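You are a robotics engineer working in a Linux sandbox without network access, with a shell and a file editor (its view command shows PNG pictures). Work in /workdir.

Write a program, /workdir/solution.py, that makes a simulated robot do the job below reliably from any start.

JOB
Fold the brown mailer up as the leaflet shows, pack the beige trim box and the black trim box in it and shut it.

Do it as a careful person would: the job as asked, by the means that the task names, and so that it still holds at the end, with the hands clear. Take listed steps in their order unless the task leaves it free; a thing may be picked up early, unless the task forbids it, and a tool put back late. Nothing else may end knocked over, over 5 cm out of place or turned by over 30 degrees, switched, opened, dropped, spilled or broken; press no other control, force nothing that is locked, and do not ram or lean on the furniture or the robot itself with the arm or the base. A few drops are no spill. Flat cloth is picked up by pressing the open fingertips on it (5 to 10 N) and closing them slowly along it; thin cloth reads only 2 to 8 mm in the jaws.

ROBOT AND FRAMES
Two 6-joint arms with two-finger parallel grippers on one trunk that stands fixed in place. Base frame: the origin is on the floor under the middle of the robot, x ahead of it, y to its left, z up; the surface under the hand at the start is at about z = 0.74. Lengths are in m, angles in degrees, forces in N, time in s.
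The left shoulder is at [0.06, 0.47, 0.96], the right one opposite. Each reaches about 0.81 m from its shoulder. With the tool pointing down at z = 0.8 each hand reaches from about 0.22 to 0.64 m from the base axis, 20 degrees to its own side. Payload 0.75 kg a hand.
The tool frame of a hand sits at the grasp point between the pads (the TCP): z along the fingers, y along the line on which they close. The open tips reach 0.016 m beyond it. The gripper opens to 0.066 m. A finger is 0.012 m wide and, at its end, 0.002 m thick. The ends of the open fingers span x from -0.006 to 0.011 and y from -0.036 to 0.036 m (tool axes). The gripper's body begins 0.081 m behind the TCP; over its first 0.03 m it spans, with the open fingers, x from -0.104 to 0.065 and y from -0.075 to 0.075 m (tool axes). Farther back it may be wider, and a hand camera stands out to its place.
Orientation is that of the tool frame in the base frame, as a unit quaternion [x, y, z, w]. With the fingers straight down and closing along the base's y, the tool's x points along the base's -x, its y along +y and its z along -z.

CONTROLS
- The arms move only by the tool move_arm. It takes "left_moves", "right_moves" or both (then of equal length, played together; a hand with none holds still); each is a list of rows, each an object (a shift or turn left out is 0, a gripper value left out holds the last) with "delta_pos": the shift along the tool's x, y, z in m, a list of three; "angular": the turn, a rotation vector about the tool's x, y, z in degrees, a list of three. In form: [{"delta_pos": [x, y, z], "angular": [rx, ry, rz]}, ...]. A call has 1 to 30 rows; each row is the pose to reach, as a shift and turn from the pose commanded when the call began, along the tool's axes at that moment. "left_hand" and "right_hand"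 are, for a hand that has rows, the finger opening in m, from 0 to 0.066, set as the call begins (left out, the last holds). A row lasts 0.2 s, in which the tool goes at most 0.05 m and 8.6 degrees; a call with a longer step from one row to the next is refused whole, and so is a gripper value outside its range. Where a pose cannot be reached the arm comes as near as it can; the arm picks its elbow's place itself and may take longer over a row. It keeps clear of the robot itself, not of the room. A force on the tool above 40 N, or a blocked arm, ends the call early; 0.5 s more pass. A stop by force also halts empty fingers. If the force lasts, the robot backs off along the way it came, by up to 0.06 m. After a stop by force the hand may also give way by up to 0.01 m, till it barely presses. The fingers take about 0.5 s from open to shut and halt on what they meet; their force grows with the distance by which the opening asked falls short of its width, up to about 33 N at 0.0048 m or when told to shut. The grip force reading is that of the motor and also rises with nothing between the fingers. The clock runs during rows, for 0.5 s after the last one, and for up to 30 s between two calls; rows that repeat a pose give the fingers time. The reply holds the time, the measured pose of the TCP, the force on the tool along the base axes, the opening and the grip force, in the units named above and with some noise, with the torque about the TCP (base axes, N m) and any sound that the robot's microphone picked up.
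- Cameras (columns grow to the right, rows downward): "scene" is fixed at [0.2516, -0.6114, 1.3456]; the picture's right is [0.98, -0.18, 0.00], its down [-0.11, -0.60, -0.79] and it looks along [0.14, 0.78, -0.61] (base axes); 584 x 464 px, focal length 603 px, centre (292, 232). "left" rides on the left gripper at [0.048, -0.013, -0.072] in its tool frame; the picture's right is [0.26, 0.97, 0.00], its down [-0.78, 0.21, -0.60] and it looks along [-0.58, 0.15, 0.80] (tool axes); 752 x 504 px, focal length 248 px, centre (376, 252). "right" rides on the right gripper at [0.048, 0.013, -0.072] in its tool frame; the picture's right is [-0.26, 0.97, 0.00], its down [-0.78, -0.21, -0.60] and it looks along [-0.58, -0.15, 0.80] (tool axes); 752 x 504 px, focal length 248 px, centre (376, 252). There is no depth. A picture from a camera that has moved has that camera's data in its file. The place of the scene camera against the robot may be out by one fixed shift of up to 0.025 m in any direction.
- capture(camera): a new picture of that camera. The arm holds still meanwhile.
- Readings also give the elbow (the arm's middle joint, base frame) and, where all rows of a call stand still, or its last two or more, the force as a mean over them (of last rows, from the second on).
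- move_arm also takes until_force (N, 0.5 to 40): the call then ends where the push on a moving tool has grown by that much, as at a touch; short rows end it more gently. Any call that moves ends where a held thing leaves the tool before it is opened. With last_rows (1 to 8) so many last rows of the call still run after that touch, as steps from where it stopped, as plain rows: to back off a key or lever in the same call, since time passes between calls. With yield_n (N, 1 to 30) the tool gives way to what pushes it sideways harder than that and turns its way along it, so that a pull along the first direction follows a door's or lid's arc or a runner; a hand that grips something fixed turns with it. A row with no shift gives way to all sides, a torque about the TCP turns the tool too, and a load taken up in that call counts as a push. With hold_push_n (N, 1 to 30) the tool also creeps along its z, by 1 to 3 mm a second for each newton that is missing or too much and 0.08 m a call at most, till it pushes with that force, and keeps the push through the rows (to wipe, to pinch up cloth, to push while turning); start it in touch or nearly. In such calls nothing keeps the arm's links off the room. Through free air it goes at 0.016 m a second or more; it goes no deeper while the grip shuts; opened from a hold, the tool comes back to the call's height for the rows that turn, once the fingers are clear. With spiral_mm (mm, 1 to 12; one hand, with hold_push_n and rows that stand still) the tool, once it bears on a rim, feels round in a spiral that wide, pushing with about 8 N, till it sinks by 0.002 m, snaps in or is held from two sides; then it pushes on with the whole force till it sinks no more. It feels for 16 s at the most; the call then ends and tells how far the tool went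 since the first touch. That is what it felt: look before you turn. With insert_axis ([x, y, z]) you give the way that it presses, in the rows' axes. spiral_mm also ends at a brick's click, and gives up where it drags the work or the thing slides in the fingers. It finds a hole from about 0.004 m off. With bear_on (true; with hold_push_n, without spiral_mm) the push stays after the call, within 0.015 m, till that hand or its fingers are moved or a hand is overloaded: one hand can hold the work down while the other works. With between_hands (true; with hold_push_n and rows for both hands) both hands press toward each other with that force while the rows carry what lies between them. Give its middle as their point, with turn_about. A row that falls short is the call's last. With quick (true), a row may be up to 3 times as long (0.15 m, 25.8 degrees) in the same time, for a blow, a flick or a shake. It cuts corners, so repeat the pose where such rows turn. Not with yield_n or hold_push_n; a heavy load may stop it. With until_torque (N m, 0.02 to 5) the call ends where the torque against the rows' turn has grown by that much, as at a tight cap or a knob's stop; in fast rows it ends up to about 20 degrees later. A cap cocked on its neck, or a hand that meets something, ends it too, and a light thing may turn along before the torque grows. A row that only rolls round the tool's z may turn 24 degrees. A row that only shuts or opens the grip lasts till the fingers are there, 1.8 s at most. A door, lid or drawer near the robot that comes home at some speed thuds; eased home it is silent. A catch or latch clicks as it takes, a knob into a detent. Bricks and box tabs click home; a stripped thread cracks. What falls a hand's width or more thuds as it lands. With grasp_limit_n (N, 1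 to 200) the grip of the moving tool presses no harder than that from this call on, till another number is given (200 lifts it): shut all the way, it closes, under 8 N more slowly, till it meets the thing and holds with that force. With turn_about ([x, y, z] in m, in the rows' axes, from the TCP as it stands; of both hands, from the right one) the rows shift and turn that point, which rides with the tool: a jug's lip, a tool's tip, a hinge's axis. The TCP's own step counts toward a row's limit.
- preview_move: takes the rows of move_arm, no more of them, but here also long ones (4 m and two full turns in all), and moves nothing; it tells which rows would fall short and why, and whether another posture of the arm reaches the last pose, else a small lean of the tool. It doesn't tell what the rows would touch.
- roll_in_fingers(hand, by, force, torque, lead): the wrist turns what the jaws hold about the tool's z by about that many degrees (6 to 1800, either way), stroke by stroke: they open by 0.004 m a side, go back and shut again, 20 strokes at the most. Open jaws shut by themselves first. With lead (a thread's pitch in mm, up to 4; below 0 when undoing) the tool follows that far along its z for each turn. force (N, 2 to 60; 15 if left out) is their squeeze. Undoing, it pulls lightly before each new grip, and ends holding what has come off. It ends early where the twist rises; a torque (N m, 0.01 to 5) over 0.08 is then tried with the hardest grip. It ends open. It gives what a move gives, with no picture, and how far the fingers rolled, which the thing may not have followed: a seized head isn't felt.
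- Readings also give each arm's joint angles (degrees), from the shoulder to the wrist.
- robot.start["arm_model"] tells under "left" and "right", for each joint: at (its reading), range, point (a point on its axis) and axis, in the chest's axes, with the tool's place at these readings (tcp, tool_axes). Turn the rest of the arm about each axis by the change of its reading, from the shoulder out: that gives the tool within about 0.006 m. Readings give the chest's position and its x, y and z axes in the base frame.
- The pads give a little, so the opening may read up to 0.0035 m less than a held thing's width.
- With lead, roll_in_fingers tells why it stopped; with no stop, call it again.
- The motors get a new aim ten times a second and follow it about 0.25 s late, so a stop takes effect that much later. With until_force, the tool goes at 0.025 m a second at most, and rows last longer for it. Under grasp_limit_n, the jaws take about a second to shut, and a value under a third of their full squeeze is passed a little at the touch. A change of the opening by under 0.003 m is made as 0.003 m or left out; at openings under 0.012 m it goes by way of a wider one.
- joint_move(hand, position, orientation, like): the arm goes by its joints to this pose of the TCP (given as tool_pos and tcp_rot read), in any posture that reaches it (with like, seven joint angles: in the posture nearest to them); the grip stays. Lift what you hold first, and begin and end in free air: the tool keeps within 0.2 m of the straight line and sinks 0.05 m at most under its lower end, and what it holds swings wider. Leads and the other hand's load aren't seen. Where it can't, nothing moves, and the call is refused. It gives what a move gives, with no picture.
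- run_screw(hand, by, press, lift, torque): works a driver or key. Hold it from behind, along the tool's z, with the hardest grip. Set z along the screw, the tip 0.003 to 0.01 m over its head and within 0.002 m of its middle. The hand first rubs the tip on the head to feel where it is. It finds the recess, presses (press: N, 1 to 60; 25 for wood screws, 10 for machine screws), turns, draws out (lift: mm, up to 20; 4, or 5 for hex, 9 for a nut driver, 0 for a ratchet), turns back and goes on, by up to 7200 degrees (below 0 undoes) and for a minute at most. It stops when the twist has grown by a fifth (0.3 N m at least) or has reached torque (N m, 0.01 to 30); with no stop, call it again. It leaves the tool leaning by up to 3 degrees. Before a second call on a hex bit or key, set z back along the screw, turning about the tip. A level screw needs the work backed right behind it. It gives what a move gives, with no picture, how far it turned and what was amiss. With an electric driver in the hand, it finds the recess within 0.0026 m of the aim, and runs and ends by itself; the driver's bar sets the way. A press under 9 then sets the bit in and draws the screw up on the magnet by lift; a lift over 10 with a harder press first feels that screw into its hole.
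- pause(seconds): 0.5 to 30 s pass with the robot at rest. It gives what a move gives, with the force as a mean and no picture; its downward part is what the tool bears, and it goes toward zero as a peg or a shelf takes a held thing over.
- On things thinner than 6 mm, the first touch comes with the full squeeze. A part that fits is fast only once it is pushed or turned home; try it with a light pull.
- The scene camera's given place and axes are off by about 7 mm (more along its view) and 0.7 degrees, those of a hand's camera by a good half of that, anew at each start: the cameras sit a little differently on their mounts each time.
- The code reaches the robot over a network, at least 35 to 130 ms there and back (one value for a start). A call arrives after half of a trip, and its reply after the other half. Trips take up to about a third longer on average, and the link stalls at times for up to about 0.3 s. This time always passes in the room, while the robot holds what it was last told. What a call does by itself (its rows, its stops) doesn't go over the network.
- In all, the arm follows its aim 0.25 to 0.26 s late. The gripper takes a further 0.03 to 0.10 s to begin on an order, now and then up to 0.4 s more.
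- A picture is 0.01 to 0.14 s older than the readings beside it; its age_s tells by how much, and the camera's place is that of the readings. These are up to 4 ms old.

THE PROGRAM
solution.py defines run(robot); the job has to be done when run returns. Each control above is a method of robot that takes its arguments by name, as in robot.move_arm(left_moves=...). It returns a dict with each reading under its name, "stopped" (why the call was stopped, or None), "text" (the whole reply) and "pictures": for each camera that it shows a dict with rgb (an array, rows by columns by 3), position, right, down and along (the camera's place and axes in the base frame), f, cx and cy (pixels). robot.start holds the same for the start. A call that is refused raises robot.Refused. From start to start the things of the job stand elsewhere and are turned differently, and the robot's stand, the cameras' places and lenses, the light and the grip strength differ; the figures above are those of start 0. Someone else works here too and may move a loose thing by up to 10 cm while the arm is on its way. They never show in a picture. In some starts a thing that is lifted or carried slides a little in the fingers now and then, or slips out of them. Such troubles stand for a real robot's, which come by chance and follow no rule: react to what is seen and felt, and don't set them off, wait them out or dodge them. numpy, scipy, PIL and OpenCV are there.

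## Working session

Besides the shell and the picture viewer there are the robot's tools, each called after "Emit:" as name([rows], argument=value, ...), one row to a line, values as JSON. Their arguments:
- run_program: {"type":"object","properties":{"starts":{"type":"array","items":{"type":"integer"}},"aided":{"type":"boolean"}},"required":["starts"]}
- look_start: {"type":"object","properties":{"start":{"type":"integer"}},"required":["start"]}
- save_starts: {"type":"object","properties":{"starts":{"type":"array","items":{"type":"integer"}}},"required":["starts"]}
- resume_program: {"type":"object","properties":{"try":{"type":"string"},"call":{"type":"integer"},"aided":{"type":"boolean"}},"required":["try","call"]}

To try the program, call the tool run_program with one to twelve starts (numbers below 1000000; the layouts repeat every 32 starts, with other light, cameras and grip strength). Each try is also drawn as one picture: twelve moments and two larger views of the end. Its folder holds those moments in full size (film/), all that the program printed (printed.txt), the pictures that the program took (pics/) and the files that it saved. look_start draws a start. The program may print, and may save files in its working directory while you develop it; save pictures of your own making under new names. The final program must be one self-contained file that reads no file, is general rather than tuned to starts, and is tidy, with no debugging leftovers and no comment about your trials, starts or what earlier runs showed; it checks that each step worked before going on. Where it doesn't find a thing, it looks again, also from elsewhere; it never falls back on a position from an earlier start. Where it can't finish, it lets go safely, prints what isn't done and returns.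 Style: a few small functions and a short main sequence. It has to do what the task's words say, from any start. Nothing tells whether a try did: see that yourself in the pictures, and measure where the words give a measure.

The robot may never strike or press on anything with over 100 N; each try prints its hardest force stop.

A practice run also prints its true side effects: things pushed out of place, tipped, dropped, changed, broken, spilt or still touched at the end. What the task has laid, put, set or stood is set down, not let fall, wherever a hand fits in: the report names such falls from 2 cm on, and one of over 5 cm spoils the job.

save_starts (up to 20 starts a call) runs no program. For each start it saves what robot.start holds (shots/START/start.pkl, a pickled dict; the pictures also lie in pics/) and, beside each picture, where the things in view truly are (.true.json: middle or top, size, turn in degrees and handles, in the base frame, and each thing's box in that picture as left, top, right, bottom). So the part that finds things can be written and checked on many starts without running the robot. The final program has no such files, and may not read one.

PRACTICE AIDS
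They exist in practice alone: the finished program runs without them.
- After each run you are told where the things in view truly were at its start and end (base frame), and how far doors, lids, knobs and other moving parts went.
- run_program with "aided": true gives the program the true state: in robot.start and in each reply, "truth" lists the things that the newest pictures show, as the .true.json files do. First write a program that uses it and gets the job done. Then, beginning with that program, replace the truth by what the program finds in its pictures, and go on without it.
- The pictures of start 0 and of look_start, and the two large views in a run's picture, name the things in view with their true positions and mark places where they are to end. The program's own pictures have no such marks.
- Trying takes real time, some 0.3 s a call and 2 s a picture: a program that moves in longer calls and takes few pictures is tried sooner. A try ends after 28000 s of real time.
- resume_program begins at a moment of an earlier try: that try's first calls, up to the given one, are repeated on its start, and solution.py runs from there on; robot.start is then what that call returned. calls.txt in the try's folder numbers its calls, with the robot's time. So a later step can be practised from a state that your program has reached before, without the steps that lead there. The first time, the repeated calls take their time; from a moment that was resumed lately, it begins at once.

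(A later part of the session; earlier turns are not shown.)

```bash
cd /workdir; ls; wc -l src/*.py; cat src/c_arms.py
```

```text
__pycache__
cal006.pkl
dev
dry.py
dry2.py
dry3.py
ed.py
ends_m.png
fin.sh
final_v1.py
final_v2.py
final_v3.py
fm.pkl
inside_m.png
lib.py
m124.py
mk.sh
mont.py
o.sh
old
opt.py
pics
plot.py
reachstat.py
rs.sh
runs
s.sh
shots
show.py
slip_m.png
solution.py
src
src_bak1
src_bak2
src_bak3
src_bak4
src_bak5
src_bak6
src_bak7
start0
t1.py
t10.py
t11.py
t12.py
t13.py
t14.py
t15.py
t16.py
t17.py
t18.py
t19.py
t2.py
t20.py
t21.py
t22.py
t23.py
t24.py
t25.py
t26.py
t3.py
t4.py
t5.py
t6.py
t7.py
t8.py
t9.py
t_m.png
     1 src/_state.py
   202 src/a_geometry.py
   280 src/b_sight.py
    91 src/b_things.py
   287 src/c_arms.py
   168 src/d_job.py
   156 src/dbg.py
   378 src/e_steps.py
   251 src/f_boxes.py
   141 src/g_lid.py
    20 src/h_main.py
     1 src/x1.py
     5 src/x2.py
    12 src/x3.py
    11 src/x4.py
    21 src/x_cal.py
    23 src/x_cal2.py
    12 src/x_srv.py
  2060 total


# ---------------------------------------------------------------- moving

STIFFNESS = np.array([80, 230, 235, 50, 70, 28.0])  # of the joints, in N m / rad
FRICTION = np.array([0.27, 0.1, 0.45, 0.17, 0.18, 0.33])  # by how much each joint trails its aim
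LOAD_FRICTION = np.array([0, 0.085, 0, 0, 0, 0])  # and how that grows with each N m that it bears
DOWN = np.array([[0, -1, 0], [-1, 0, 0], [0, 0, -1.0]])
NO_PUSH = (0, 0, 0)
OPEN = 66

# A fingertip's place, the tool's axes, the push to exert, and how far along the tool's y that fingertip lies.
Goal = namedtuple("Goal", "point axes push y", defaults=(NO_PUSH, 0))


def tilted(lean=0, pitch=0, roll=0, swing=0):
    """Tool axes in the mailer's frame: the wrist leans to +u and pitches to -v; unrolled, the jaws shut along u."""
    return turn(z=swing) @ turn(x=pitch) @ turn(y=lean) @ DOWN @ turn(z=roll)


def fingertip(y=0):
    return np.array([2.5, y, 16])


def tool_at(goal):
    """The tool's frame for a goal."""
    return frame(goal.point - goal.axes @ fingertip(goal.y), goal.axes)


def moved(where, goal):
    return Goal(place(where, goal.point), where[:3, :3] @ goal.axes, where[:3, :3] @ goal.push, goal.y)


def shifted(goal, u=0, v=0, w=0, push=NO_PUSH):
    return Goal(np.add(goal.point, (u, v, w)), goal.axes, push, goal.y)


def strides(a, b):
    """How many of the longest rows lie between two tool frames."""
    step = np.linalg.inv(a) @ b
    return max(np.linalg.norm(step[:3, 3]) / 48, np.linalg.norm(turn_of(step[:3, :3])) / 8.3)


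def row_for(step):
    return {"delta_pos": list(step[:3, 3] / 1000), "angular": list(turn_of(step[:3, :3]))}


def weight_moments(hand, joints):
    """The moment of the arm's own weight about each joint, in N m."""
    tool, points, axes = chain(hand, joints)
    masses = ((0.9, points[2], 2), (0.5, points[3], 3), (0.7, place(tool, (-15, 0, -105)), 6))
    return sum(0.00981 * kg * np.cross(at - points, axes)[:, 2] * (np.arange(6) < count) for kg, at, count in masses)


class Arm:
    """One arm: what is known of its errors, and where it was last sent."""

    def __init__(self, hand, start):
        self.hand, self.reading = hand, start
        self.zero = np.zeros(6)  # true joint angles less those read
        self.mount = np.linalg.inv(self.read_tool()) @ camera_of(start["pictures"][hand])
        self.servo = np.tile([0, -0.4, 1], (6, 1))  # for each joint: offset, share of the weight, scale of the friction
        self.doubt = np.tile(np.diag([0.25, 0.15, 0.25]) ** 2, (6, 1, 1))
        self.heading = np.zeros(6)
        self.skew = 0.0  # the lean at which both open fingertips are level
        self.pictures, self.bright = 0, 0  # how many it took, and in how many each pixel showed more than a finger
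        self.casts = []
        self.restart()

    def restart(self):
        """Takes the measured pose for the aim."""
        self.sent, self.joints = self.read_tool(), self.read_joints()
        self.give, self.push = np.zeros(6), np.zeros(3)

    def read_tool(self):
        axes = Rotation.from_quat(self.reading[f"{self.hand}_tcp_rot"]).as_matrix()
        return frame(np.array(self.reading[f"{self.hand}_tool_pos"]) * 1000, axes)

    def read_joints(self):
        return np.delete(self.reading[f"{self.hand}_joint angles"], 2)

    def opening(self):
        return self.reading[f"{self.hand}_opening"] * 1000

    def tool(self):
        return chain(self.hand, self.read_joints() + self.zero)[0]

    def aim(self):
        return chain(self.hand, self.joints + self.zero)[0]

    def solve(self, tool):
        joints = joints_for(self.hand, tool)
        if joints is None:
            raise Missed(f"the {self.hand} hand cannot reach")
        return joints - self.zero

    def between(self, goal, share):
        """The goal that lies this share of the way from the present aim to another."""
        aim = self.aim()
        axes = aim[:3, :3] @ turn(*turn_of(aim[:3, :3].T @ goal.axes) * share)
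        point = place(aim, fingertip(goal.y))
        return Goal(point + (goal.point - point) * share, axes, self.push + (goal.push - self.push) * share, goal.y)

    def rows_needed(self, goal, step):
        aim = self.aim()
        distance = np.linalg.norm(goal.point - place(aim, fingertip(goal.y)))
        angle = np.linalg.norm(turn_of(aim[:3, :3].T @ goal.axes))
        swing = abs(self.solve(tool_at(goal)) - self.joints).max()
        return max(distance / step, angle / 6, min(swing, 120) / 8, np.linalg.norm(goal.push - self.push) / 3.5)

    def lag_terms(self):
        load = weight_moments(self.hand, self.joints)
        friction = self.heading * (FRICTION + LOAD_FRICTION * abs(load))
        return np.column_stack([np.ones(6), np.degrees(load / STIFFNESS), friction])

    def learn(self):
        """Learns from where the joints came to rest in free air (a Kalman filter for each)."""
        terms = self.lag_terms()
        self.doubt[:, 0, 0] += 0.1 ** 2
        spread = np.einsum("jab,jb->ja", self.doubt, terms)
        gain = spread / (np.sum(spread * terms, axis=1, keepdims=True) + 0.15 ** 2)
        self.servo = self.servo + gain * np.clip(self.joints - self.read_joints(), -1.2, 1.2)[:, None]
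        self.doubt = self.doubt - gain[:, :, None] * spread[:, None]
        self.joints = self.read_joints()

    def command(self, goal):
        """Advances the aim to a goal, and gives the pose to send for it, allowing for softness and friction."""
        joints = self.solve(tool_at(goal))
        _, points, axes = chain(self.hand, joints + self.zero)
        give = np.degrees(np.cross(axes, goal.point - points) @ goal.push / 1000 / STIFFNESS)
        self.heading = np.clip(self.heading + (joints + give - self.joints - self.give) / 0.12, -1, 1)
        self.joints, self.give, self.push = joints, give, goal.push
        return chain(self.hand, joints + give + np.sum(self.servo * self.lag_terms(), axis=1))[0]


class Robot:
    """Both arms. Goals are given in the frame `where`, which is the mailer's once that is found."""

    def __init__(self, robot):
        self.robot, self.where = robot, on_table(0, 0, -90)
        self.clicks, self.carrying, self.busy = 0, False, "left"
        self.arms = {hand: Arm(hand, robot.start) for hand in HANDS}

    def call(self, control, **arguments):
        try:
            reply = getattr(self.robot, control)(**arguments)
        except self.robot.Refused as refusal:
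            raise Missed(str(refusal)) from refusal
        self.clicks += reply["text"].count("click")
        for arm in self.arms.values():
            arm.reading = reply
        return reply

    def anchor(self, hand):
        """Makes the commanded pose, from which all rows are counted, the measured one."""
        arm = self.arms[hand]
        arm.sent = arm.read_tool()
        with suppress(Missed):
            self.call("joint_move", hand=hand, position=list(arm.sent[:3, 3] / 1000),
                      orientation=list(Rotation.from_matrix(arm.sent[:3, :3]).as_quat()),
                      like=list(arm.reading[f"{hand}_joint angles"]))

    def pause(self, seconds=1):
        self.call("pause", seconds=seconds)

    def picture(self, hand):
        arm = self.arms[hand]
        view = View(self.robot.capture(camera=hand)["pictures"][hand], arm.tool() @ arm.mount, arm.casts)
        arm.pictures, arm.bright = arm.pictures + 1, arm.bright + np.uint16((view.clear | view.card) & ~view.dark)
        view.unhidden = cv2.erode(np.uint8(arm.bright > 0.12 * arm.pictures), np.ones((5, 5))) > 0
        return view

    def tip(self, hand, y=0):
        """Where a fingertip truly is."""
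        return place(np.linalg.inv(self.where) @ self.arms[hand].tool(), fingertip(y))

    def aim(self, hand, y=0):
        """The goal that a hand was last sent to, without its push."""
        aim = np.linalg.inv(self.where) @ self.arms[hand].aim()
        return Goal(place(aim, fingertip(y)), aim[:3, :3], NO_PUSH, y)

    def within_reach(self, hand, goal):
        """The goal, with the wrist leant towards the shoulder as far as is needed to reach it."""
        home = place(np.linalg.inv(self.where), shoulder(hand))
        axis = unit(np.cross((0, 0, 1), home - goal.point))
        for angle in range(0, 46, 2):
            leant = goal._replace(axes=turn(*axis * angle) @ goal.axes)
            if np.linalg.norm(place(tool_at(leant), (0, 0, -HAND)) - home) < 580:
                break
        return leant

    def send(self, poses, opening=None, grip=200):
        """Sends rows of poses. Card that gives way between the fingers halts them; then the rest is sent again."""
        arguments = {} if opening is None else {"grasp_limit_n": grip}
        lead_in = np.linspace(0, 1, int(max(strides(self.arms[hand].sent, poses[hand][0]) for hand in poses)) + 2)[1:-1]
        poses = {hand: [part_way(self.arms[hand].sent, part[0], share) for share in lead_in] + part
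                 for hand, part in poses.items()}
        for hand, part in poses.items():
            arguments[f"{hand}_moves"] = [row_for(step) for step in np.linalg.inv(self.arms[hand].sent) @ part]
            if opening is not None:
                arguments[f"{hand}_hand"] = min(opening, OPEN) / 1000
            self.arms[hand].sent, self.busy = part[-1], hand
        reply = self.call("move_arm", **arguments)
        if reply["stopped"]:
            done = int((re.findall(r"row (\d+)", reply["stopped"]) or [1])[0]) - 1
            aims = {hand: poses[hand][done] if hand in poses else arm.sent for hand, arm in self.arms.items()}
            for hand in HANDS:
                self.anchor(hand)
            if "left the tool" not in reply["stopped"] or self.carrying:
                raise Missed(reply["stopped"])
            self.send({hand: [aim, aim] for hand, aim in aims.items()})
            self.send({hand: part[done:] for hand, part in poses.items()}, opening, grip)
        for hand in poses:
            if f"{hand} hand out of reach" in reply["text"]:
                self.anchor(hand)
                if strides(self.arms[hand].sent, poses[hand][-1]) > 1.2:
                    raise Missed(f"the {hand} hand fell short")

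    def play(self, paths, step=30, **jaws):
        """Leads one or both hands in straight lines through their goals."""
        poses = {hand: [] for hand in paths}
        for goals in zip(*paths.values()):
            legs = [(self.arms[hand], moved(self.where, goal)) for hand, goal in zip(paths, goals)]
            count = int(max(arm.rows_needed(goal, step) for arm, goal in legs) + 0.999) or 1
            for arm, goal in legs:
                poses[arm.hand] += [arm.command(g) for g in [arm.between(goal, (i + 1) / count) for i in range(count)]]
        for first in range(0, max(map(len, poses.values())), 26):
            self.send({hand: poses[hand][first:first + 26] for hand in paths}, **jaws)

    def move(self, hand, *goals, **options):
        self.play({hand: goals}, **options)

    def jaws(self, hand, opening, grip=200):
        self.send({hand: [self.arms[hand].sent]}, opening, grip)

    def reach(self, hand, goal, **options):
        """Goes straight to a goal in free air. Until the fingertip is there, it backs off and comes in again."""
        arm = self.arms[hand]
        learnt, came_from = arm.servo.copy(), self.aim(hand, goal.y).point - goal.point
        run_up = shifted(goal, *came_from * min(1, 15 / (np.linalg.norm(came_from) + 1)))
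        for allowed, way in ((1.8, []), (1.8, [run_up]), (2.5, [run_up]), (5, [run_up])):
            self.move(hand, *way, goal, goal, **options)
            arm.learn()
            if np.linalg.norm(self.tip(hand, goal.y) - goal.point) < allowed:
                return
        arm.servo = learnt
        raise Missed(f"the {hand} hand is held up")

    def travel(self, hand, *goals, **options):
        """Goes through free air, turning each joint evenly from goal to goal."""
        arm, way, back = self.arms[hand], [], np.linalg.inv(self.where)
        joints = arm.joints
        for goal in goals:
            target = arm.solve(tool_at(moved(self.where, goal)))
            for share in np.linspace(0, 1, int(abs(target - joints).max() / 4) + 2)[1:]:
                tool = back @ chain(hand, joints + (target - joints) * share + arm.zero)[0]
                way.append(Goal(place(tool, fingertip()), tool[:3, :3]))
            joints = target
        self.move(hand, *way, way[-1], step=35, **options)
        arm.learn()

    def bear_on(self, hand, goal, force):
        """Feels for a surface at about a goal's height, and stays pressing on it."""
        self.move(hand, shifted(goal, w=-1), step=3)
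        self.move(hand, shifted(goal, w=self.tip(hand, goal.y)[2] - goal.point[2], push=(0, 0, -force)))

    def press(self, hand, goal, force, above=60):
        """Comes down on a place with the shut fingers and stays pressing on it."""
        goal = self.within_reach(hand, goal)
        self.travel(hand, shifted(goal, w=above), opening=0)
        self.reach(hand, shifted(goal, w=10))
        self.bear_on(hand, goal, force)

    def relax(self, hand):
        """Takes most of the push off, staying where the fingertip is."""
        self.move(hand, self.aim(hand)._replace(point=self.tip(hand), push=(0, 0, -3)))

    def pinch(self, hand, grip=20):
        """Shuts the jaws on one layer of card."""
        self.jaws(hand, 0, grip)
        if not 0.7 < self.arms[hand].opening() < 5:
            raise Missed("the card is not in the jaws")

    def lift(self, hand, height=100):
        """Takes the push off and rises straight to a height."""
        here = self.aim(hand)._replace(point=self.tip(hand))
        self.move(hand, shifted(here, w=2), shifted(here, w=max(height - here.point[2], 5)))
```

```bash
cd /workdir; cat src/d_job.py; cat dry3.py
```

```text
# ---------------------------------------------------------------- keeping track

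FLAT = dict.fromkeys(CREASES, 0.0)
# From where each hand looks at the flat blank to learn its errors: lean, pitch, roll, distance and the v aimed at.
SURVEY = ((0, 0, 0, 190, 40), (0, 25, 0, 170, 20), (25, -12, 30, 170, 60), (50, 15, 0, 180, 0), (50, 15, -90, 180, 30),
          (20, 0, -90, 170, 40), (10, 15, -135, 170, 20), (35, 10, 45, 160, -20), (40, 5, -45, 140, 30),
          (0, 0, -45, 130, 30), (15, 22, -90, 140, 20))
Sighting = namedtuple("Sighting", "hand joints camera whitener")


class Job(Robot):
    """The robot together with what it knows of the mailer and the table."""

    def __init__(self, robot):
        super().__init__(robot)
        self.mailer = dict(FLAT, x=340.0, y=100.0, yaw=-90.0, **{f"{side} tabs": 0 for side in SIDE})
        self.edge = None  # the y at which the table ends on the right; a rack stands beyond
        self.home = None  # where the mailer is to lie for the present work

    def believe(self, state):
        self.mailer = {**self.mailer, **state}
        self.where = on_table(*self.pose())

    def pose(self):
        return np.array([self.mailer[name] for name in POSE])

    def lane(self):
        """The y for the flat blank that leaves room on its right for the boxes and the right hand."""
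        return max(self.edge + 372, 60)

    def on(self, panel, u, v, w=0):
        """Where a point of the flat blank lies now."""
        return place(folded(self.mailer)[panel], (u, v, w))

    def square(self, goal):
        """A goal given as if the mailer lay square before the robot."""
        square = on_table(np.clip(self.mailer["x"], 330, 375), np.clip(self.mailer["y"], 0, 150), -90)
        return moved(np.linalg.inv(self.where) @ square, goal)

    def lookout(self, hand, aside=0):
        """Where a hand is out of the way and sees the whole mailer."""
        s = SIDE[hand]
        return self.square(Goal((s * (210 - aside), -70, 230 + aside), tilted(s * 15, 30 - aside / 6, 0, s * 40)))

    def park(self, hand, *by_way_of):
        self.travel(hand, *by_way_of, self.lookout(hand))

    def views(self, hands=HANDS):
        for hand in hands:
            self.jaws(hand, OPEN)
        return [self.picture(hand) for hand in hands]

    def look(self, expected=None, hands=HANDS):
        """Finds the mailer anew, which may be as it was or as expected. If it shows badly, looks from elsewhere."""
        guesses = [self.mailer] + ([{**self.mailer, **expected}] if expected else [])
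        for aside in (30, 60, 0):
            match = locate(self.views(hands), guesses)
            if match.share > 0.6:
                return self.believe(match.state())
            for hand in hands:
                self.travel(hand, self.lookout(hand, aside))
        raise Stuck("the mailer is lost from sight")

    def back_out(self, hand):
        """Lets go, draws a hand back along its fingers and parks it."""
        self.anchor(hand)
        self.arms[hand].restart()
        here = self.aim(hand)
        if np.linalg.norm(here.point - self.lookout(hand).point) > 70:
            if 0.7 < self.arms[hand].opening() < 15:
                self.jaws(hand, 30)
            back = here._replace(point=here.point - here.axes[:, 2] * np.clip(260 - here.point[2], 10, 100))
            self.move(hand, self.within_reach(hand, back), step=15)
            self.move(hand, self.within_reach(hand, shifted(back, w=max(150 - back.point[2], 0))))
        self.park(hand)

    def withdraw(self):
        """Clears both hands from whatever they were at, the busy one first."""
        for hand in (self.busy, OTHER[self.busy]):
            for _ in range(3):
                with suppress(Missed):
                    self.back_out(hand)
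                    break

    def attempt(self, step, *arguments):
        """Tries a step. If it goes wrong, clears the hands and gives False."""
        try:
            step(self, *arguments)
        except Missed as mishap:
            print(f"{step.__name__}: {mishap}")
            self.withdraw()
            return False
        return True


def come_forward(job):
    """Brings both hands before the robot. The right one first draws away from the rack, before or beside it."""
    for hand in HANDS:
        job.anchor(hand)
    job.park("left")
    here = job.aim("right")
    if here.point[0] > 450:
        job.move("right", *[Goal((u, 215, 260), here.axes) for u in (here.point[0], 200)], step=15)
    elif here.point[0] > 120:
        job.move("right", shifted(here, u=-25), shifted(here, u=-60, v=-50), step=10)
    job.park("right")


def find_blank(job):
    """Searches the table for the flat blank."""
    match = Match(job.views(), job.mailer, dict(x=60, y=100, yaw=25), [1.5] * 6).search()
    job.believe(match.state())


def sight_blank(job, hand):
    """Where a hand's camera is against the flat blank, if the blank shows well."""
    job.pause(0.5)
    match = Match([job.picture(hand)], job.mailer, {}, [20] * 3 + [4] * 3)
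    for start in (match.scan, match.search):
        start().refine((30, 20, 12, 12, 7, 7, 4, 4, 3, 3, 2, 2))
        if match.share > 0.8 and match.count > 70:
            doubt = np.linalg.inv(match.weight)[-6:, -6:] + np.diag([0.3] * 3 + [0.06] * 3) ** 2
            return [Sighting(hand, job.arms[hand].read_joints(), np.linalg.inv(job.where) @ match.camera(0, match.best),
                             np.linalg.inv(np.linalg.cholesky(doubt)))]
    return []


def fit_errors(job, sightings):
    """Fits the blank's place and each arm's joint and camera errors; True if they explain the sightings."""
    usual = np.tile([3] * 6 + [4] * 3 + [0.3] * 3, 2)

    def misfit(values):
        errors, back = dict(zip(HANDS, values[3:].reshape(2, 12))), np.linalg.inv(on_table(*values[:3]))
        parts = []
        for hand, joints, camera, whitener in sightings:
            tool = chain(hand, joints + errors[hand][:6])[0]
            gap = np.linalg.inv(camera) @ back @ tool @ job.arms[hand].mount @ nudge(errors[hand][6:])
            parts.append(whitener @ np.concatenate([gap[:3, 3], turn_of(gap[:3, :3])]))
        return np.concatenate(parts + [values[3:] / usual])

    fit = least_squares(misfit, np.concatenate([job.pose(), np.zeros(24)]), loss="soft_l1", f_scale=2)
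    if np.percentile(abs(fit.fun), 90) > 4:
        return False
    for arm, errors in zip(job.arms.values(), fit.x[3:].reshape(2, 12)):
        arm.zero, arm.mount = errors[:6], arm.mount @ nudge(errors[6:])
    job.believe(dict(zip(POSE, fit.x)))
    return True


def calibrate(job):
    """Learns where the fingertips and cameras truly are, from pictures of the flat blank."""
    for _ in range(3):
        find_blank(job)
        for hand in HANDS:
            job.park(hand)
        sightings = []
        for hand, s in SIDE.items():
            for lean, pitch, roll, distance, v in SURVEY:
                axes = tilted(s * lean, pitch, s * roll)
                job.travel(hand, job.within_reach(hand, job.square(Goal((0, v, 0) - distance * axes[:, 2], axes))))
                sightings += sight_blank(job, hand)
            job.park(hand)
            sightings += sight_blank(job, hand)
        if all(sum(one.hand == hand for one in sightings) >= 7 for hand in HANDS) and fit_errors(job, sightings):
            return
    raise Stuck("the flat mailer was not found")
# least distance of the right forearm's axis from the rack's upright, per step, and in a retreat from each call
import sys
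s=open('/workdir/dry.py').read(); argv=sys.argv[1:]; sys.argv=sys.argv[:1]
exec(s[:s.index('for a in sys.argv')])
Q=[];ENDS=[]
def mv(s,**k):
    for h in HANDS:
        if h+'_moves' in k:
            s.g[h]=max(k.get(h+'_hand',s.g[h]/1000)*1000,(55 if 'prick' in s.who() else 2.6)*(k.get('grasp_limit_n',200)<200))
            if h=='right': Q.extend(q for _,q in s.rows[h]); ENDS.append((job.arms[h].joints.copy(),dict(job.mailer)))
            s.rows[h]=[]
    return s.reading()
Fake.move_arm=mv; Job.look=lambda s,*a,**k:None; Job.picture=lambda s,h:None; Arm.learn=lambda s:None
W=dict(front=85,back=86); E={f'{s} {w} ear':95 for s in SIDE for w in ('front','back')}; S={f'{s} {w}':90 for s in SIDE for w in ('outer','top','inner')}
def clr(Q,edge):
    o=[999,999]
    for q in Q:
        t,p,_=chain('right',q)
        for i,A in enumerate((np.linspace(p[2],p[3],30),place(t,HULL))):
            dx,dy=390-A[:,0],A[:,1]-edge+33
            o[i]=min(o[i],np.where((dx<0)&(dy<0),np.maximum(dx,dy),np.hypot(np.maximum(dx,0),np.maximum(dy,0))).min())
    return o
print('step'.ljust(8),*[f'{e:>16}' for e in (-230,-280,-330)])
rows={}
for edge in (-230,-280,-330):
    job.edge=edge; L=job.lane(); y=max(edge+370,38); P=(342,L if L<110 else 165,-93); C=(368,y,-87-y/20)
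    STEPS=dict(prickR=(P,{},prick_up,1,217.5,0,22,13,38),liftB=((352,L,-90),{'back':11},lift_back),liftF=((352,L,-90),{'front':11},lift_front),
     foldF=((352,L,-90),{'front':40},fold_front),foldB=((352,L,-87),{'back':40},fold_back),earsR=((371,L,-87),{**W,'right back ear':-12},fold_two_ears,'right'),earsL=((371,L,-87),W,fold_two_ears,'left'),
     sideR=((348,L,-87),{**W,**E},fold_side,'right'),sideL=((382,42,-97),{**W,**E},fold_side,'left'),
     wingR=(C,{**W,**E,**S},fold_wing,'right'),wingL=(C,{**W,**E,**S},fold_wing,'left'),tuck=(C,{**W,**E,**S},fold_tuck))
    for n,(p,st,f,*a) in STEPS.items():
        job.believe({**FLAT,**st,**dict(zip(POSE,np.add(p,eval(argv[0]) if argv else 0)))})
        for h in HANDS: job.park(h)
        Q.clear(); ENDS.clear()
        try: f(job,*a)
        except Missed as e: print(n,e)
        c=clr(Q,edge); ends=list(ENDS); Q.clear()
        for q,m in ends:
            job.believe(m); job.arms['right'].joints=q; job.arms['right'].reading=SPY.reading()
            try: job.back_out('right')
            except Missed as e: print(n,'back',e)
        b=clr(Q,edge); rows.setdefault(n,[]).append(f'{c[0]:.0f}/{c[1]:.0f} b {b[0]:.0f}/{b[1]:.0f}')
for n,r in rows.items(): print(n.ljust(8),*[f'{x:>16}' for x in r])
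if len(argv)>1:
    job.edge=-230; L=job.lane(); job.believe({**FLAT,**W,'right back ear':-12,**dict(zip(POSE,(371,L,-87)))})
    for h in HANDS: job.park(h)
    Q.clear(); fold_ear(job,'right','back')
    for q in Q[::2]: t,p,_=chain('right',q); print(fmt(place(np.linalg.inv(job.where)@t,fingertip())),fmt(p[3]),fmt(clr([q],-230)))
```

```bash
cd /workdir; cat src/e_steps.py
```

```text
# ---------------------------------------------------------------- keeping the mailer in its place

TIGHT, LOOSE = (14, 13, 4), (22, 16, 7)  # how far it may be off in x, y and yaw


def drag(job):
    """Slides the flat blank towards its home under a fingertip of each hand."""
    start, paths = job.pose(), {}
    for hand, s in SIDE.items():
        spot = min(((s * 150, 25, CARD), (s * 110, 85, CARD), (s * 105, 180, CARD)),
                   key=lambda spot: abs(place(job.where, spot)[0] - 350))
        axes = job.square(Goal(spot, tilted(s * 15))).axes
        job.press(hand, Goal(spot, axes), 5)
        points = [place(np.linalg.inv(job.where) @ on_table(*start + (job.home - start) * share), spot)
                  for share in np.linspace(0, 1.1, 5)]
        paths[hand] = [job.within_reach(hand, Goal(b, axes, unit(b - a) * 2.5 + (0, 0, -5)))
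                       for a, b in zip(points, points[1:])]
    job.play(paths, step=20)
    job.believe(dict(zip(POSE, job.home)))
    for hand in HANDS:
        job.lift(hand, 60)
        job.park(hand)


def hold_front(job, hand, force=18):
    """Pinches the front wall, keeping it upright and the mailer down on the table."""
    s = SIDE[hand]
    grip = Goal((s * 32, job.on("front", 0, -100, CARD / 2)[1], 44), tilted(s * 35, 0, s * 90))
    job.travel(hand, shifted(grip, s * 120, -10, 130), shifted(grip, s * 35, 0, 60), opening=44)
    job.reach(hand, shifted(grip, s * 18, 0, 32))
    job.move(hand, grip, step=10)
    job.pinch(hand)
    job.move(hand, shifted(grip, w=-1, push=(0, 0, -force)))


def let_go(job, hand):
    """Releases the front wall."""
    s = SIDE[hand]
    job.relax(hand)
    job.jaws(hand, 30)
    job.move(hand, shifted(job.aim(hand), s * 35, 0, 60))
    job.park(hand, shifted(job.aim(hand), s * 85, -10, 70))


def slide(job):
    """Slides the mailer to its home by its front wall."""
    hand = "left" if job.mailer["y"] + job.home[1] > 120 else "right"
    hold_front(job, hand, 0)
    grip = job.aim(hand)
    job.believe(dict(zip(POSE, job.home)))
    job.move(hand, grip, grip, step=12)
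    let_go(job, hand)


def bring_home(job, slack):
    """Moves the mailer until it is seen within this slack of its home."""
    for _ in range(5):
        if np.all(abs(job.pose() - job.home) < slack) or job.mailer["lid"] > 25:
            return
        before = dict(zip(POSE, job.pose()))
        job.attempt(slide if job.mailer["front"] > 70 else drag)
        job.look(before)
    if np.any(abs(job.pose() - job.home) > (40, 40, 15)):
        raise Stuck("the mailer cannot be laid square")


def lay_at(job, x, y, yaw):
    """Lays the mailer where the wrists have the reach and the room for the next steps."""
    job.home = np.array([x, y, yaw])
    bring_home(job, TIGHT)


def fold(job, marks, step, *arguments, besides=None):
    """Repeats a step until the mailer is seen past all its marks. Other creases may move, as given in besides."""
    def short():
        return [name for name, mark in marks.items() if job.mailer[name] < mark]

    for slack in (LOOSE, LOOSE, TIGHT, TIGHT, TIGHT):
        if not short():
            return
        bring_home(job, slack)
        job.attempt(step, *arguments)
        job.look({**{name: mark + 10 for name, mark in marks.items()}, **(besides or {})})
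    if short():
        raise Stuck(f"the mailer's {' and '.join(short())} would not fold")


# ---------------------------------------------------------------- front and back walls

def prick_up(job, s, edge, v, press, grip, angle):
    """Catches a flat panel's edge with one fingertip and tips it up about the other, so that a finger fits under."""
    hand = "left" if place(job.where, (s * 125, 0, 0))[1] > 0 else "right"
    arm = job.arms[hand]
    lean = s * 2.3 + arm.skew
    level = Goal((s * (edge - 45), v, 0), tilted(lean), NO_PUSH, s * 17)
    job.travel(hand, shifted(level, w=60), opening=OPEN)
    job.reach(hand, shifted(level, w=10))
    job.bear_on(hand, shifted(level, w=2), press)
    middle = job.tip(hand)
    job.jaws(hand, 0, grip)
    opening = arm.opening()
    if opening < 30:
        arm.skew -= 2 * np.sign(job.tip(hand)[0] - middle[0])
        raise Missed("a fingertip slid over the card")
    pivot = job.aim(hand, s * opening / 2)
    tipped = pivot._replace(axes=tilted(lean - s * angle), push=(0, 0, -press))
    job.move(hand, tipped)
    job.pause()
    job.move(hand, shifted(tipped, w=2), opening=opening + 4)
    job.move(hand, shifted(pivot, w=45))
    job.park(hand)


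def slip_under(job, e, swing, holder):
    """Holds the base down and slips a left finger under the ear and on under the back (e = 1) or front wall."""
    axes, wall = tilted(-60, 0, 0, swing), "back" if e > 0 else "front"
    if job.mailer[wall] < 10:
        fold(job, {f"left {wall} ear": 12}, prick_up, -1, 133.5, e * 81, 16, 8, 38)
    job.travel("left", Goal((-170, e * 92, 45), axes, NO_PUSH, 33), opening=OPEN)
    job.press("right", holder, 22)
    job.reach("left", Goal((-142, e * 92, 10), axes, NO_PUSH, 33))
    job.move("left", Goal((-110, e * 95, 5), axes, NO_PUSH, 33), step=8)
    job.move("left", *[Goal((u, e * 96, w), axes, (push, 0, 0), 33)
                       for u, w, push in ((-95, 3, 0), (-87, 3, 2), (-80, 4, 4), (-74, 7, 4))], step=3)


def outside_wall(e, angle, u, r, gap=0):
    """A point r up the back (e = 1) or front wall, gap off its outer face, and the way that folds the wall."""
    inwards = np.array([0, -e * sin(angle), cos(angle)])
    return np.array([u, e * (54.1 + r * cos(angle)), 1.3 + r * sin(angle)]) - inwards * (1.3 + gap), inwards


def lift_back(job):
    """Raises the back wall from below, so that it stays part way up."""
    def at(angle, u=-75, r=40, force=0):
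        point, inwards = outside_wall(1, angle, u, r)
        push = inwards * force + (2 * (force and angle < 50), 0, 0)
        return Goal(point, tilted(-60, 0, angle, -12 * sin(angle) ** 3), push, 33)

    slip_under(job, 1, 0, Goal((10, -10, CARD), tilted(27, 0, -63, -30)))
    job.move("left", *[at(angle, force=3) for angle in (20, 30, 45, 60, 75, 90, 98)], step=4)
    job.pause()
    job.move("left", *[at(angle, -78, 38) for angle in (80, 60, 48)], at(45, -165, 42))
    job.lift("right")
    job.park("right")
    job.park("left", Goal((-200, 40, 120), tilted(-45)))


def lift_front(job):
    """Raises the front wall from below, so that it stays part way up."""
    def at(angle, u=-72, force=0):
        point, inwards = outside_wall(-1, angle, u, 37)
        push = inwards * force + (2 * bool(force), 0, 0)
        return Goal(point - (0, 8, 4), tilted(-60 + 10 * sin(angle) ** 2, 0, 0, -8 * cos(angle)), push, 33)

    slip_under(job, -1, -8, Goal((45, 20, CARD), tilted(27)))
    job.move("left", *[at(angle, force=3) for angle in (20, 30, 45, 60, 75, 90, 98)], step=4)
    job.pause()
    job.move("left", *[at(angle, -78) for angle in (80, 60, 45)], at(45, -165))
    job.lift("right")
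    job.park("right")
    job.park("left", Goal((-200, -70, 120), tilted(-45)))


def fold_front(job):
    """Comes down before the front wall's top edge and folds the wall well past upright."""
    def at(angle, force=0):
        r, gap = (np.interp(angle, (30, 60, 90, 120, 150), keys) for keys in ((62, 56, 48, 45, 44), (17, 15, 9, 5, 3)))
        point, inwards = outside_wall(-1, angle, -30, r, gap)
        return Goal(point, tilted(-30), inwards * force)

    job.press("right", Goal((45, 20, CARD), tilted(27)), 22)
    rest = min(job.mailer["front"], 75)
    job.travel("left", shifted(at(rest), -30, -12, 60), opening=0)
    job.reach("left", shifted(at(rest), -12, -12, 22))
    job.move("left", shifted(at(rest), v=-10), *[at(angle, 2) for angle in np.linspace(rest, 148, 9)], step=6)
    job.pause(8)
    job.move("left", *[at(angle) for angle in (130, 110, 90, 70)], shifted(at(70), -30, -5, 55), step=10)
    job.lift("right")
    job.park("right")
    job.park("left")


def fold_back(job):
    """Pushes the lid over from behind, then slides down it and folds the back wall well past upright."""
    def at(angle, u, r, gap, lean, pitch=0, force=0):
        point, inwards = outside_wall(1, angle, u, r, gap)
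        return Goal(point, tilted(-lean, pitch), inwards * force)

    job.press("right", Goal((146, 0, CARD), tilted(30, 0, 90)), 22)
    rest = job.mailer["back"]
    job.travel("left", Goal((-190, 0, 130), tilted(-50)), at(rest, -165, 190, 45, 70), opening=0)
    over = [at(65, -45, 190, 15, 68), at(90, -45, 190, 9, 60), at(115, -35, 180, 4, 48), at(130, -25, 150, 2, 38)]
    down = [at(132, -20, 100, 1, 32, -8, 1), at(135, -20, 50, 1, 28, -15, 3), at(146, -20, 45, 1, 28, -10, 5),
            at(156, -20, 45, 1, 28, -5, 8)]
    job.move("left", at(rest, -45, 190, 45, 70), *over, step=15)
    job.move("left", *down, step=8)
    job.pause(8)
    job.move("left", at(135, -20, 50, 1, 28, -15), at(128, -20, 100, 1, 32, -8), *over[:0:-1],
             at(72, -45, 190, 20, 65), at(72, -170, 190, 20, 65), step=20)
    job.park("left", Goal((-200, 0, 170), tilted(-50)))
    job.lift("right")
    job.park("right")


def raise_walls(job):
    """Tips up the side flaps' ends while the blank lies flat, then raises the front and back walls."""
    lay_at(job, 342, job.lane() if job.lane() < 110 else 165, -93)
    for side in ("right", "left"):
        fold(job, {f"{side} inner": 9}, prick_up, SIDE[side], 217.5, 0, 22, 13, 38)
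    job.home = np.array([352, job.lane(), -90])
    fold(job, {"back": 25}, lift_back)
    fold(job, {"front": 32}, lift_front)
    fold(job, {"front": 73}, fold_front, besides={f"{side} front ear": -8 for side in SIDE})
    lay_at(job, 352, job.lane(), -87)
    fold(job, {"back": 75}, fold_back, besides={f"{side} back ear": -12 for side in SIDE})


# ---------------------------------------------------------------- ears

# At each angle of an ear: the fingertip's height up the wall, and the hand's lean, roll and swing.
EAR_SWEEPS = {"back": ((0, 16, 48, -55, 10), (30, 16, 48, -55, 5), (60, 16, 48, -50, -10), (80, 16, 48, -35, -12),
                       (110, 20, 48, -10, -10), (140, 22, 50, 0, -12), (165, 22, 54, 0, -22)),
              "front": ((0, 28, 36, 90, 0), (90, 26, 42, 90, -8), (130, 32, 36, 90, -6), (165, 40, 30, 90, 0))}


def fold_ear(job, hand, wall):
    """Sweeps an ear well past square, with the hand turned so that it clears the lid's wing."""
    s, e, ear = SIDE[hand], 1 if wall == "back" else -1, f"{hand} {wall} ear"
    angles, *columns = zip(*EAR_SWEEPS[wall])

    def at(angle, gap, r=37, rise=0, force=0):
        height, lean, roll, swing = (np.interp(angle, angles, column) for column in columns)
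        panel = folded({**job.mailer, ear: angle})[ear]
        point = place(panel, (s * (85 + r), e * (54.1 + height + rise), -gap))
        return Goal(point, tilted(s * lean, 0, s * roll, s * swing), panel[:3, 2] * force)

    start = min(job.mailer[ear], 60) - 10
    job.travel(hand, Goal((s * 155, e * 50, 110), at(0, 0).axes), at(start, 16, 46, 36), opening=0)
    job.reach(hand, at(start, 16, 42, 5))
    job.move(hand, *[at(angle, 5, force=2) for angle in np.linspace(start + 10, 168, 12)], step=8)
    job.pause(4)
    job.move(hand, *[at(angle, 7) for angle in (145, 125, 105, 85)], shifted(at(80, 45), w=35), step=15)


def fold_two_ears(job, hand):
    """Folds the ears on one side in, while the other hand holds the front wall."""
    hold_front(job, OTHER[hand])
    job.look({"front": 88}, [hand])
    for wall in ("back", "front"):
        if job.mailer[f"{hand} {wall} ear"] < 82:
            fold_ear(job, hand, wall)
    job.park(hand)
    let_go(job, OTHER[hand])


def stand_back(job):
    """Pushes the back wall upright again, by the root of the left wing."""
    def at(angle, u=-98, gap=0, force=0):
        point, inwards = outside_wall(1, angle, u, 98, gap + 6)
        return Goal(point, tilted(-62, 0, 30, -25), inwards * force)

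    rest = min(job.mailer["back"] - 4, 62)
    hold_front(job, "right")
    job.travel("left", Goal((-200, 20, 130), tilted(-50)), at(rest, -170, 8), opening=0)
    job.move("left", at(rest, gap=8), at(75, force=0.5), at(92, force=1), step=10)
    job.pause()
    job.move("left", at(75), at(75, -170, 10), step=15)
    job.park("left", Goal((-200, 20, 130), tilted(-50)))
    let_go(job, "right")


def fold_ears(job):
    for side in ("right", "left"):
        lay_at(job, 371, job.lane(), -87)
        fold(job, {f"{side} back ear": 82, f"{side} front ear": 82}, fold_two_ears, side, besides={"back": 68})
    fold(job, {"back": 78}, stand_back)


# ---------------------------------------------------------------- side walls

def raise_side(job, hand):
    """Slips the shut fingers under a side flap and stands it up."""
    s, rest = SIDE[hand], job.mailer[f"{hand} outer"]

    def at(angle, r, lean, along=0, up=0):
        point = (s * (88 + r * cos(angle) + 2 * sin(angle)), -5, r * sin(angle))
        return Goal(point, tilted(s * lean), (-s * (along * cos(angle) + up * sin(angle)), 0, up * cos(angle)))

    if rest < 20:
        job.travel(hand, Goal((s * 234, -5, 60), tilted(s * 32)), opening=0)
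        job.reach(hand, Goal((s * 232, -5, 5), tilted(s * 32)))
        job.move(hand, Goal((s * 215, -5, 4), tilted(s * 32), (-s, 0, 0)), step=6)
        way = [at(12, 122, 32, 1.5), at(25, 117, 36, 1.5), at(40, 104, 44), at(55, 80, 52)]
    else:
        job.travel(hand, Goal((s * 225, -5, 90), tilted(s * 55)), opening=0)
        job.reach(hand, Goal((s * 215, -5, 22), tilted(s * 58)))
        way = [at(20, 62, 62), at(40, 54, 62), at(55, 54, 60)]
    job.move(hand, *way, at(70, 60, 55, up=2), at(80, 56, 58, up=2), step=8)


# The fingertip's u and w, the hand's lean and pitch, the opening, and the pushes downwards and inwards.
BREAK_TOP = ((99, 76, 62, 0, 22, 0, 0), (91, 76, 62, 0, 22, 0, 0), (87, 76, 62, 0, 22, 0, 2),
             (83, 75.5, 62, 0, 22, 1, 5), (79, 73, 62, 0, 25, 3, 6), (75, 68, 62, 0, 31, 5, 4))
ROLL_OVER = ((89.5, 44, 61, 0, 44, 0, 1), (89.5, 38, 57, 2, 44, 1, 1), (89.5, 32, 47, 5, 41, 1, 1),
             (89.5, 32, 32, 10, 33, 1, 1), (89, 29, 14, 20, 31, 1, 0), (89, 20, 0, 25, 36, 0, 0))


def roll_side(job, hand):
    """Bends the inner wall over the ears with the upper finger, while the lower one braces the outer wall."""
    s = SIDE[hand]
    for keys, finger in ((BREAK_TOP, s), (ROLL_OVER, -s)):
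        for u, w, lean, pitch, opening, down, inwards in keys:
            goal = Goal((s * u, -5, w), tilted(s * lean, pitch), (-s * inwards, 0, -down), finger * opening / 2)
            job.move(hand, goal, step=6, opening=opening)


def lock_side(job, hand, clicks):
    """Pinches the double wall shut while pulling up, so that its tabs glide over the base, then wipes them home."""
    s = SIDE[hand]

    def at(opening, w, down=0):
        return Goal((s * 89.5, -3, w), tilted(0, 25), (0, 0, -down), -s * opening / 2)

    for pull, grip in ((3, 8), (5, 12), (5, 6), (7, 10)):
        job.move(hand, at(26, 21), opening=26)
        job.move(hand, at(12, 21, -pull), opening=0)
        job.pause(0.5)
        job.move(hand, at(9, 22), opening=0, grip=grip)
        job.pause(0.5)
        job.move(hand, at(9, 20, grip), at(9, 16, 2 * grip), step=2)
        job.relax(hand)
        if job.clicks < clicks:
            job.jaws(hand, 0)
        if job.clicks >= clicks:
            break
    job.jaws(hand, 22)
    job.move(hand, Goal((s * 85, -6, 50), tilted(0, 25)), Goal((s * 85, -25, 105), tilted(0, 25)))


def seat_side(job, hand):
    """Presses the wall's top level with the fingertips laid across it, which drives the tabs right into their slots."""
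    s = SIDE[hand]
    job.press(hand, Goal((s * 84, -8, 67), tilted(0, 25, s * 90, s * 30)), 24, above=40)
    job.pause(3)
    job.lift(hand, 110)


def locked(side):
    """How a side's creases stand once its tabs have clicked home."""
    angles = {"tabs": 1, "outer": 90, "top": 88, "inner": 92, "back ear": 90, "front ear": 90}
    return {f"{side} {name}": angle for name, angle in angles.items()}


def fold_side(job, hand):
    """Raises, rolls and locks one side wall, while the other hand holds the front wall."""
    clicks = job.clicks
    hold_front(job, OTHER[hand])
    job.look(hands=[hand])
    try:
        raise_side(job, hand)
        roll_side(job, hand)
        lock_side(job, hand, clicks + 2)
        seat_side(job, hand)
    finally:
        if job.clicks > clicks:
            job.believe(locked(hand))
    job.park(hand)
    let_go(job, OTHER[hand])


def fold_sides(job):
    for side, home in (("right", (348, job.lane(), -87)), ("left", (382, 42, -97))):
        lay_at(job, *home)
        fold(job, {f"{side} outer": 82, f"{side} tabs": 1}, fold_side, side, besides=locked(side))
        job.believe(locked(side))
```

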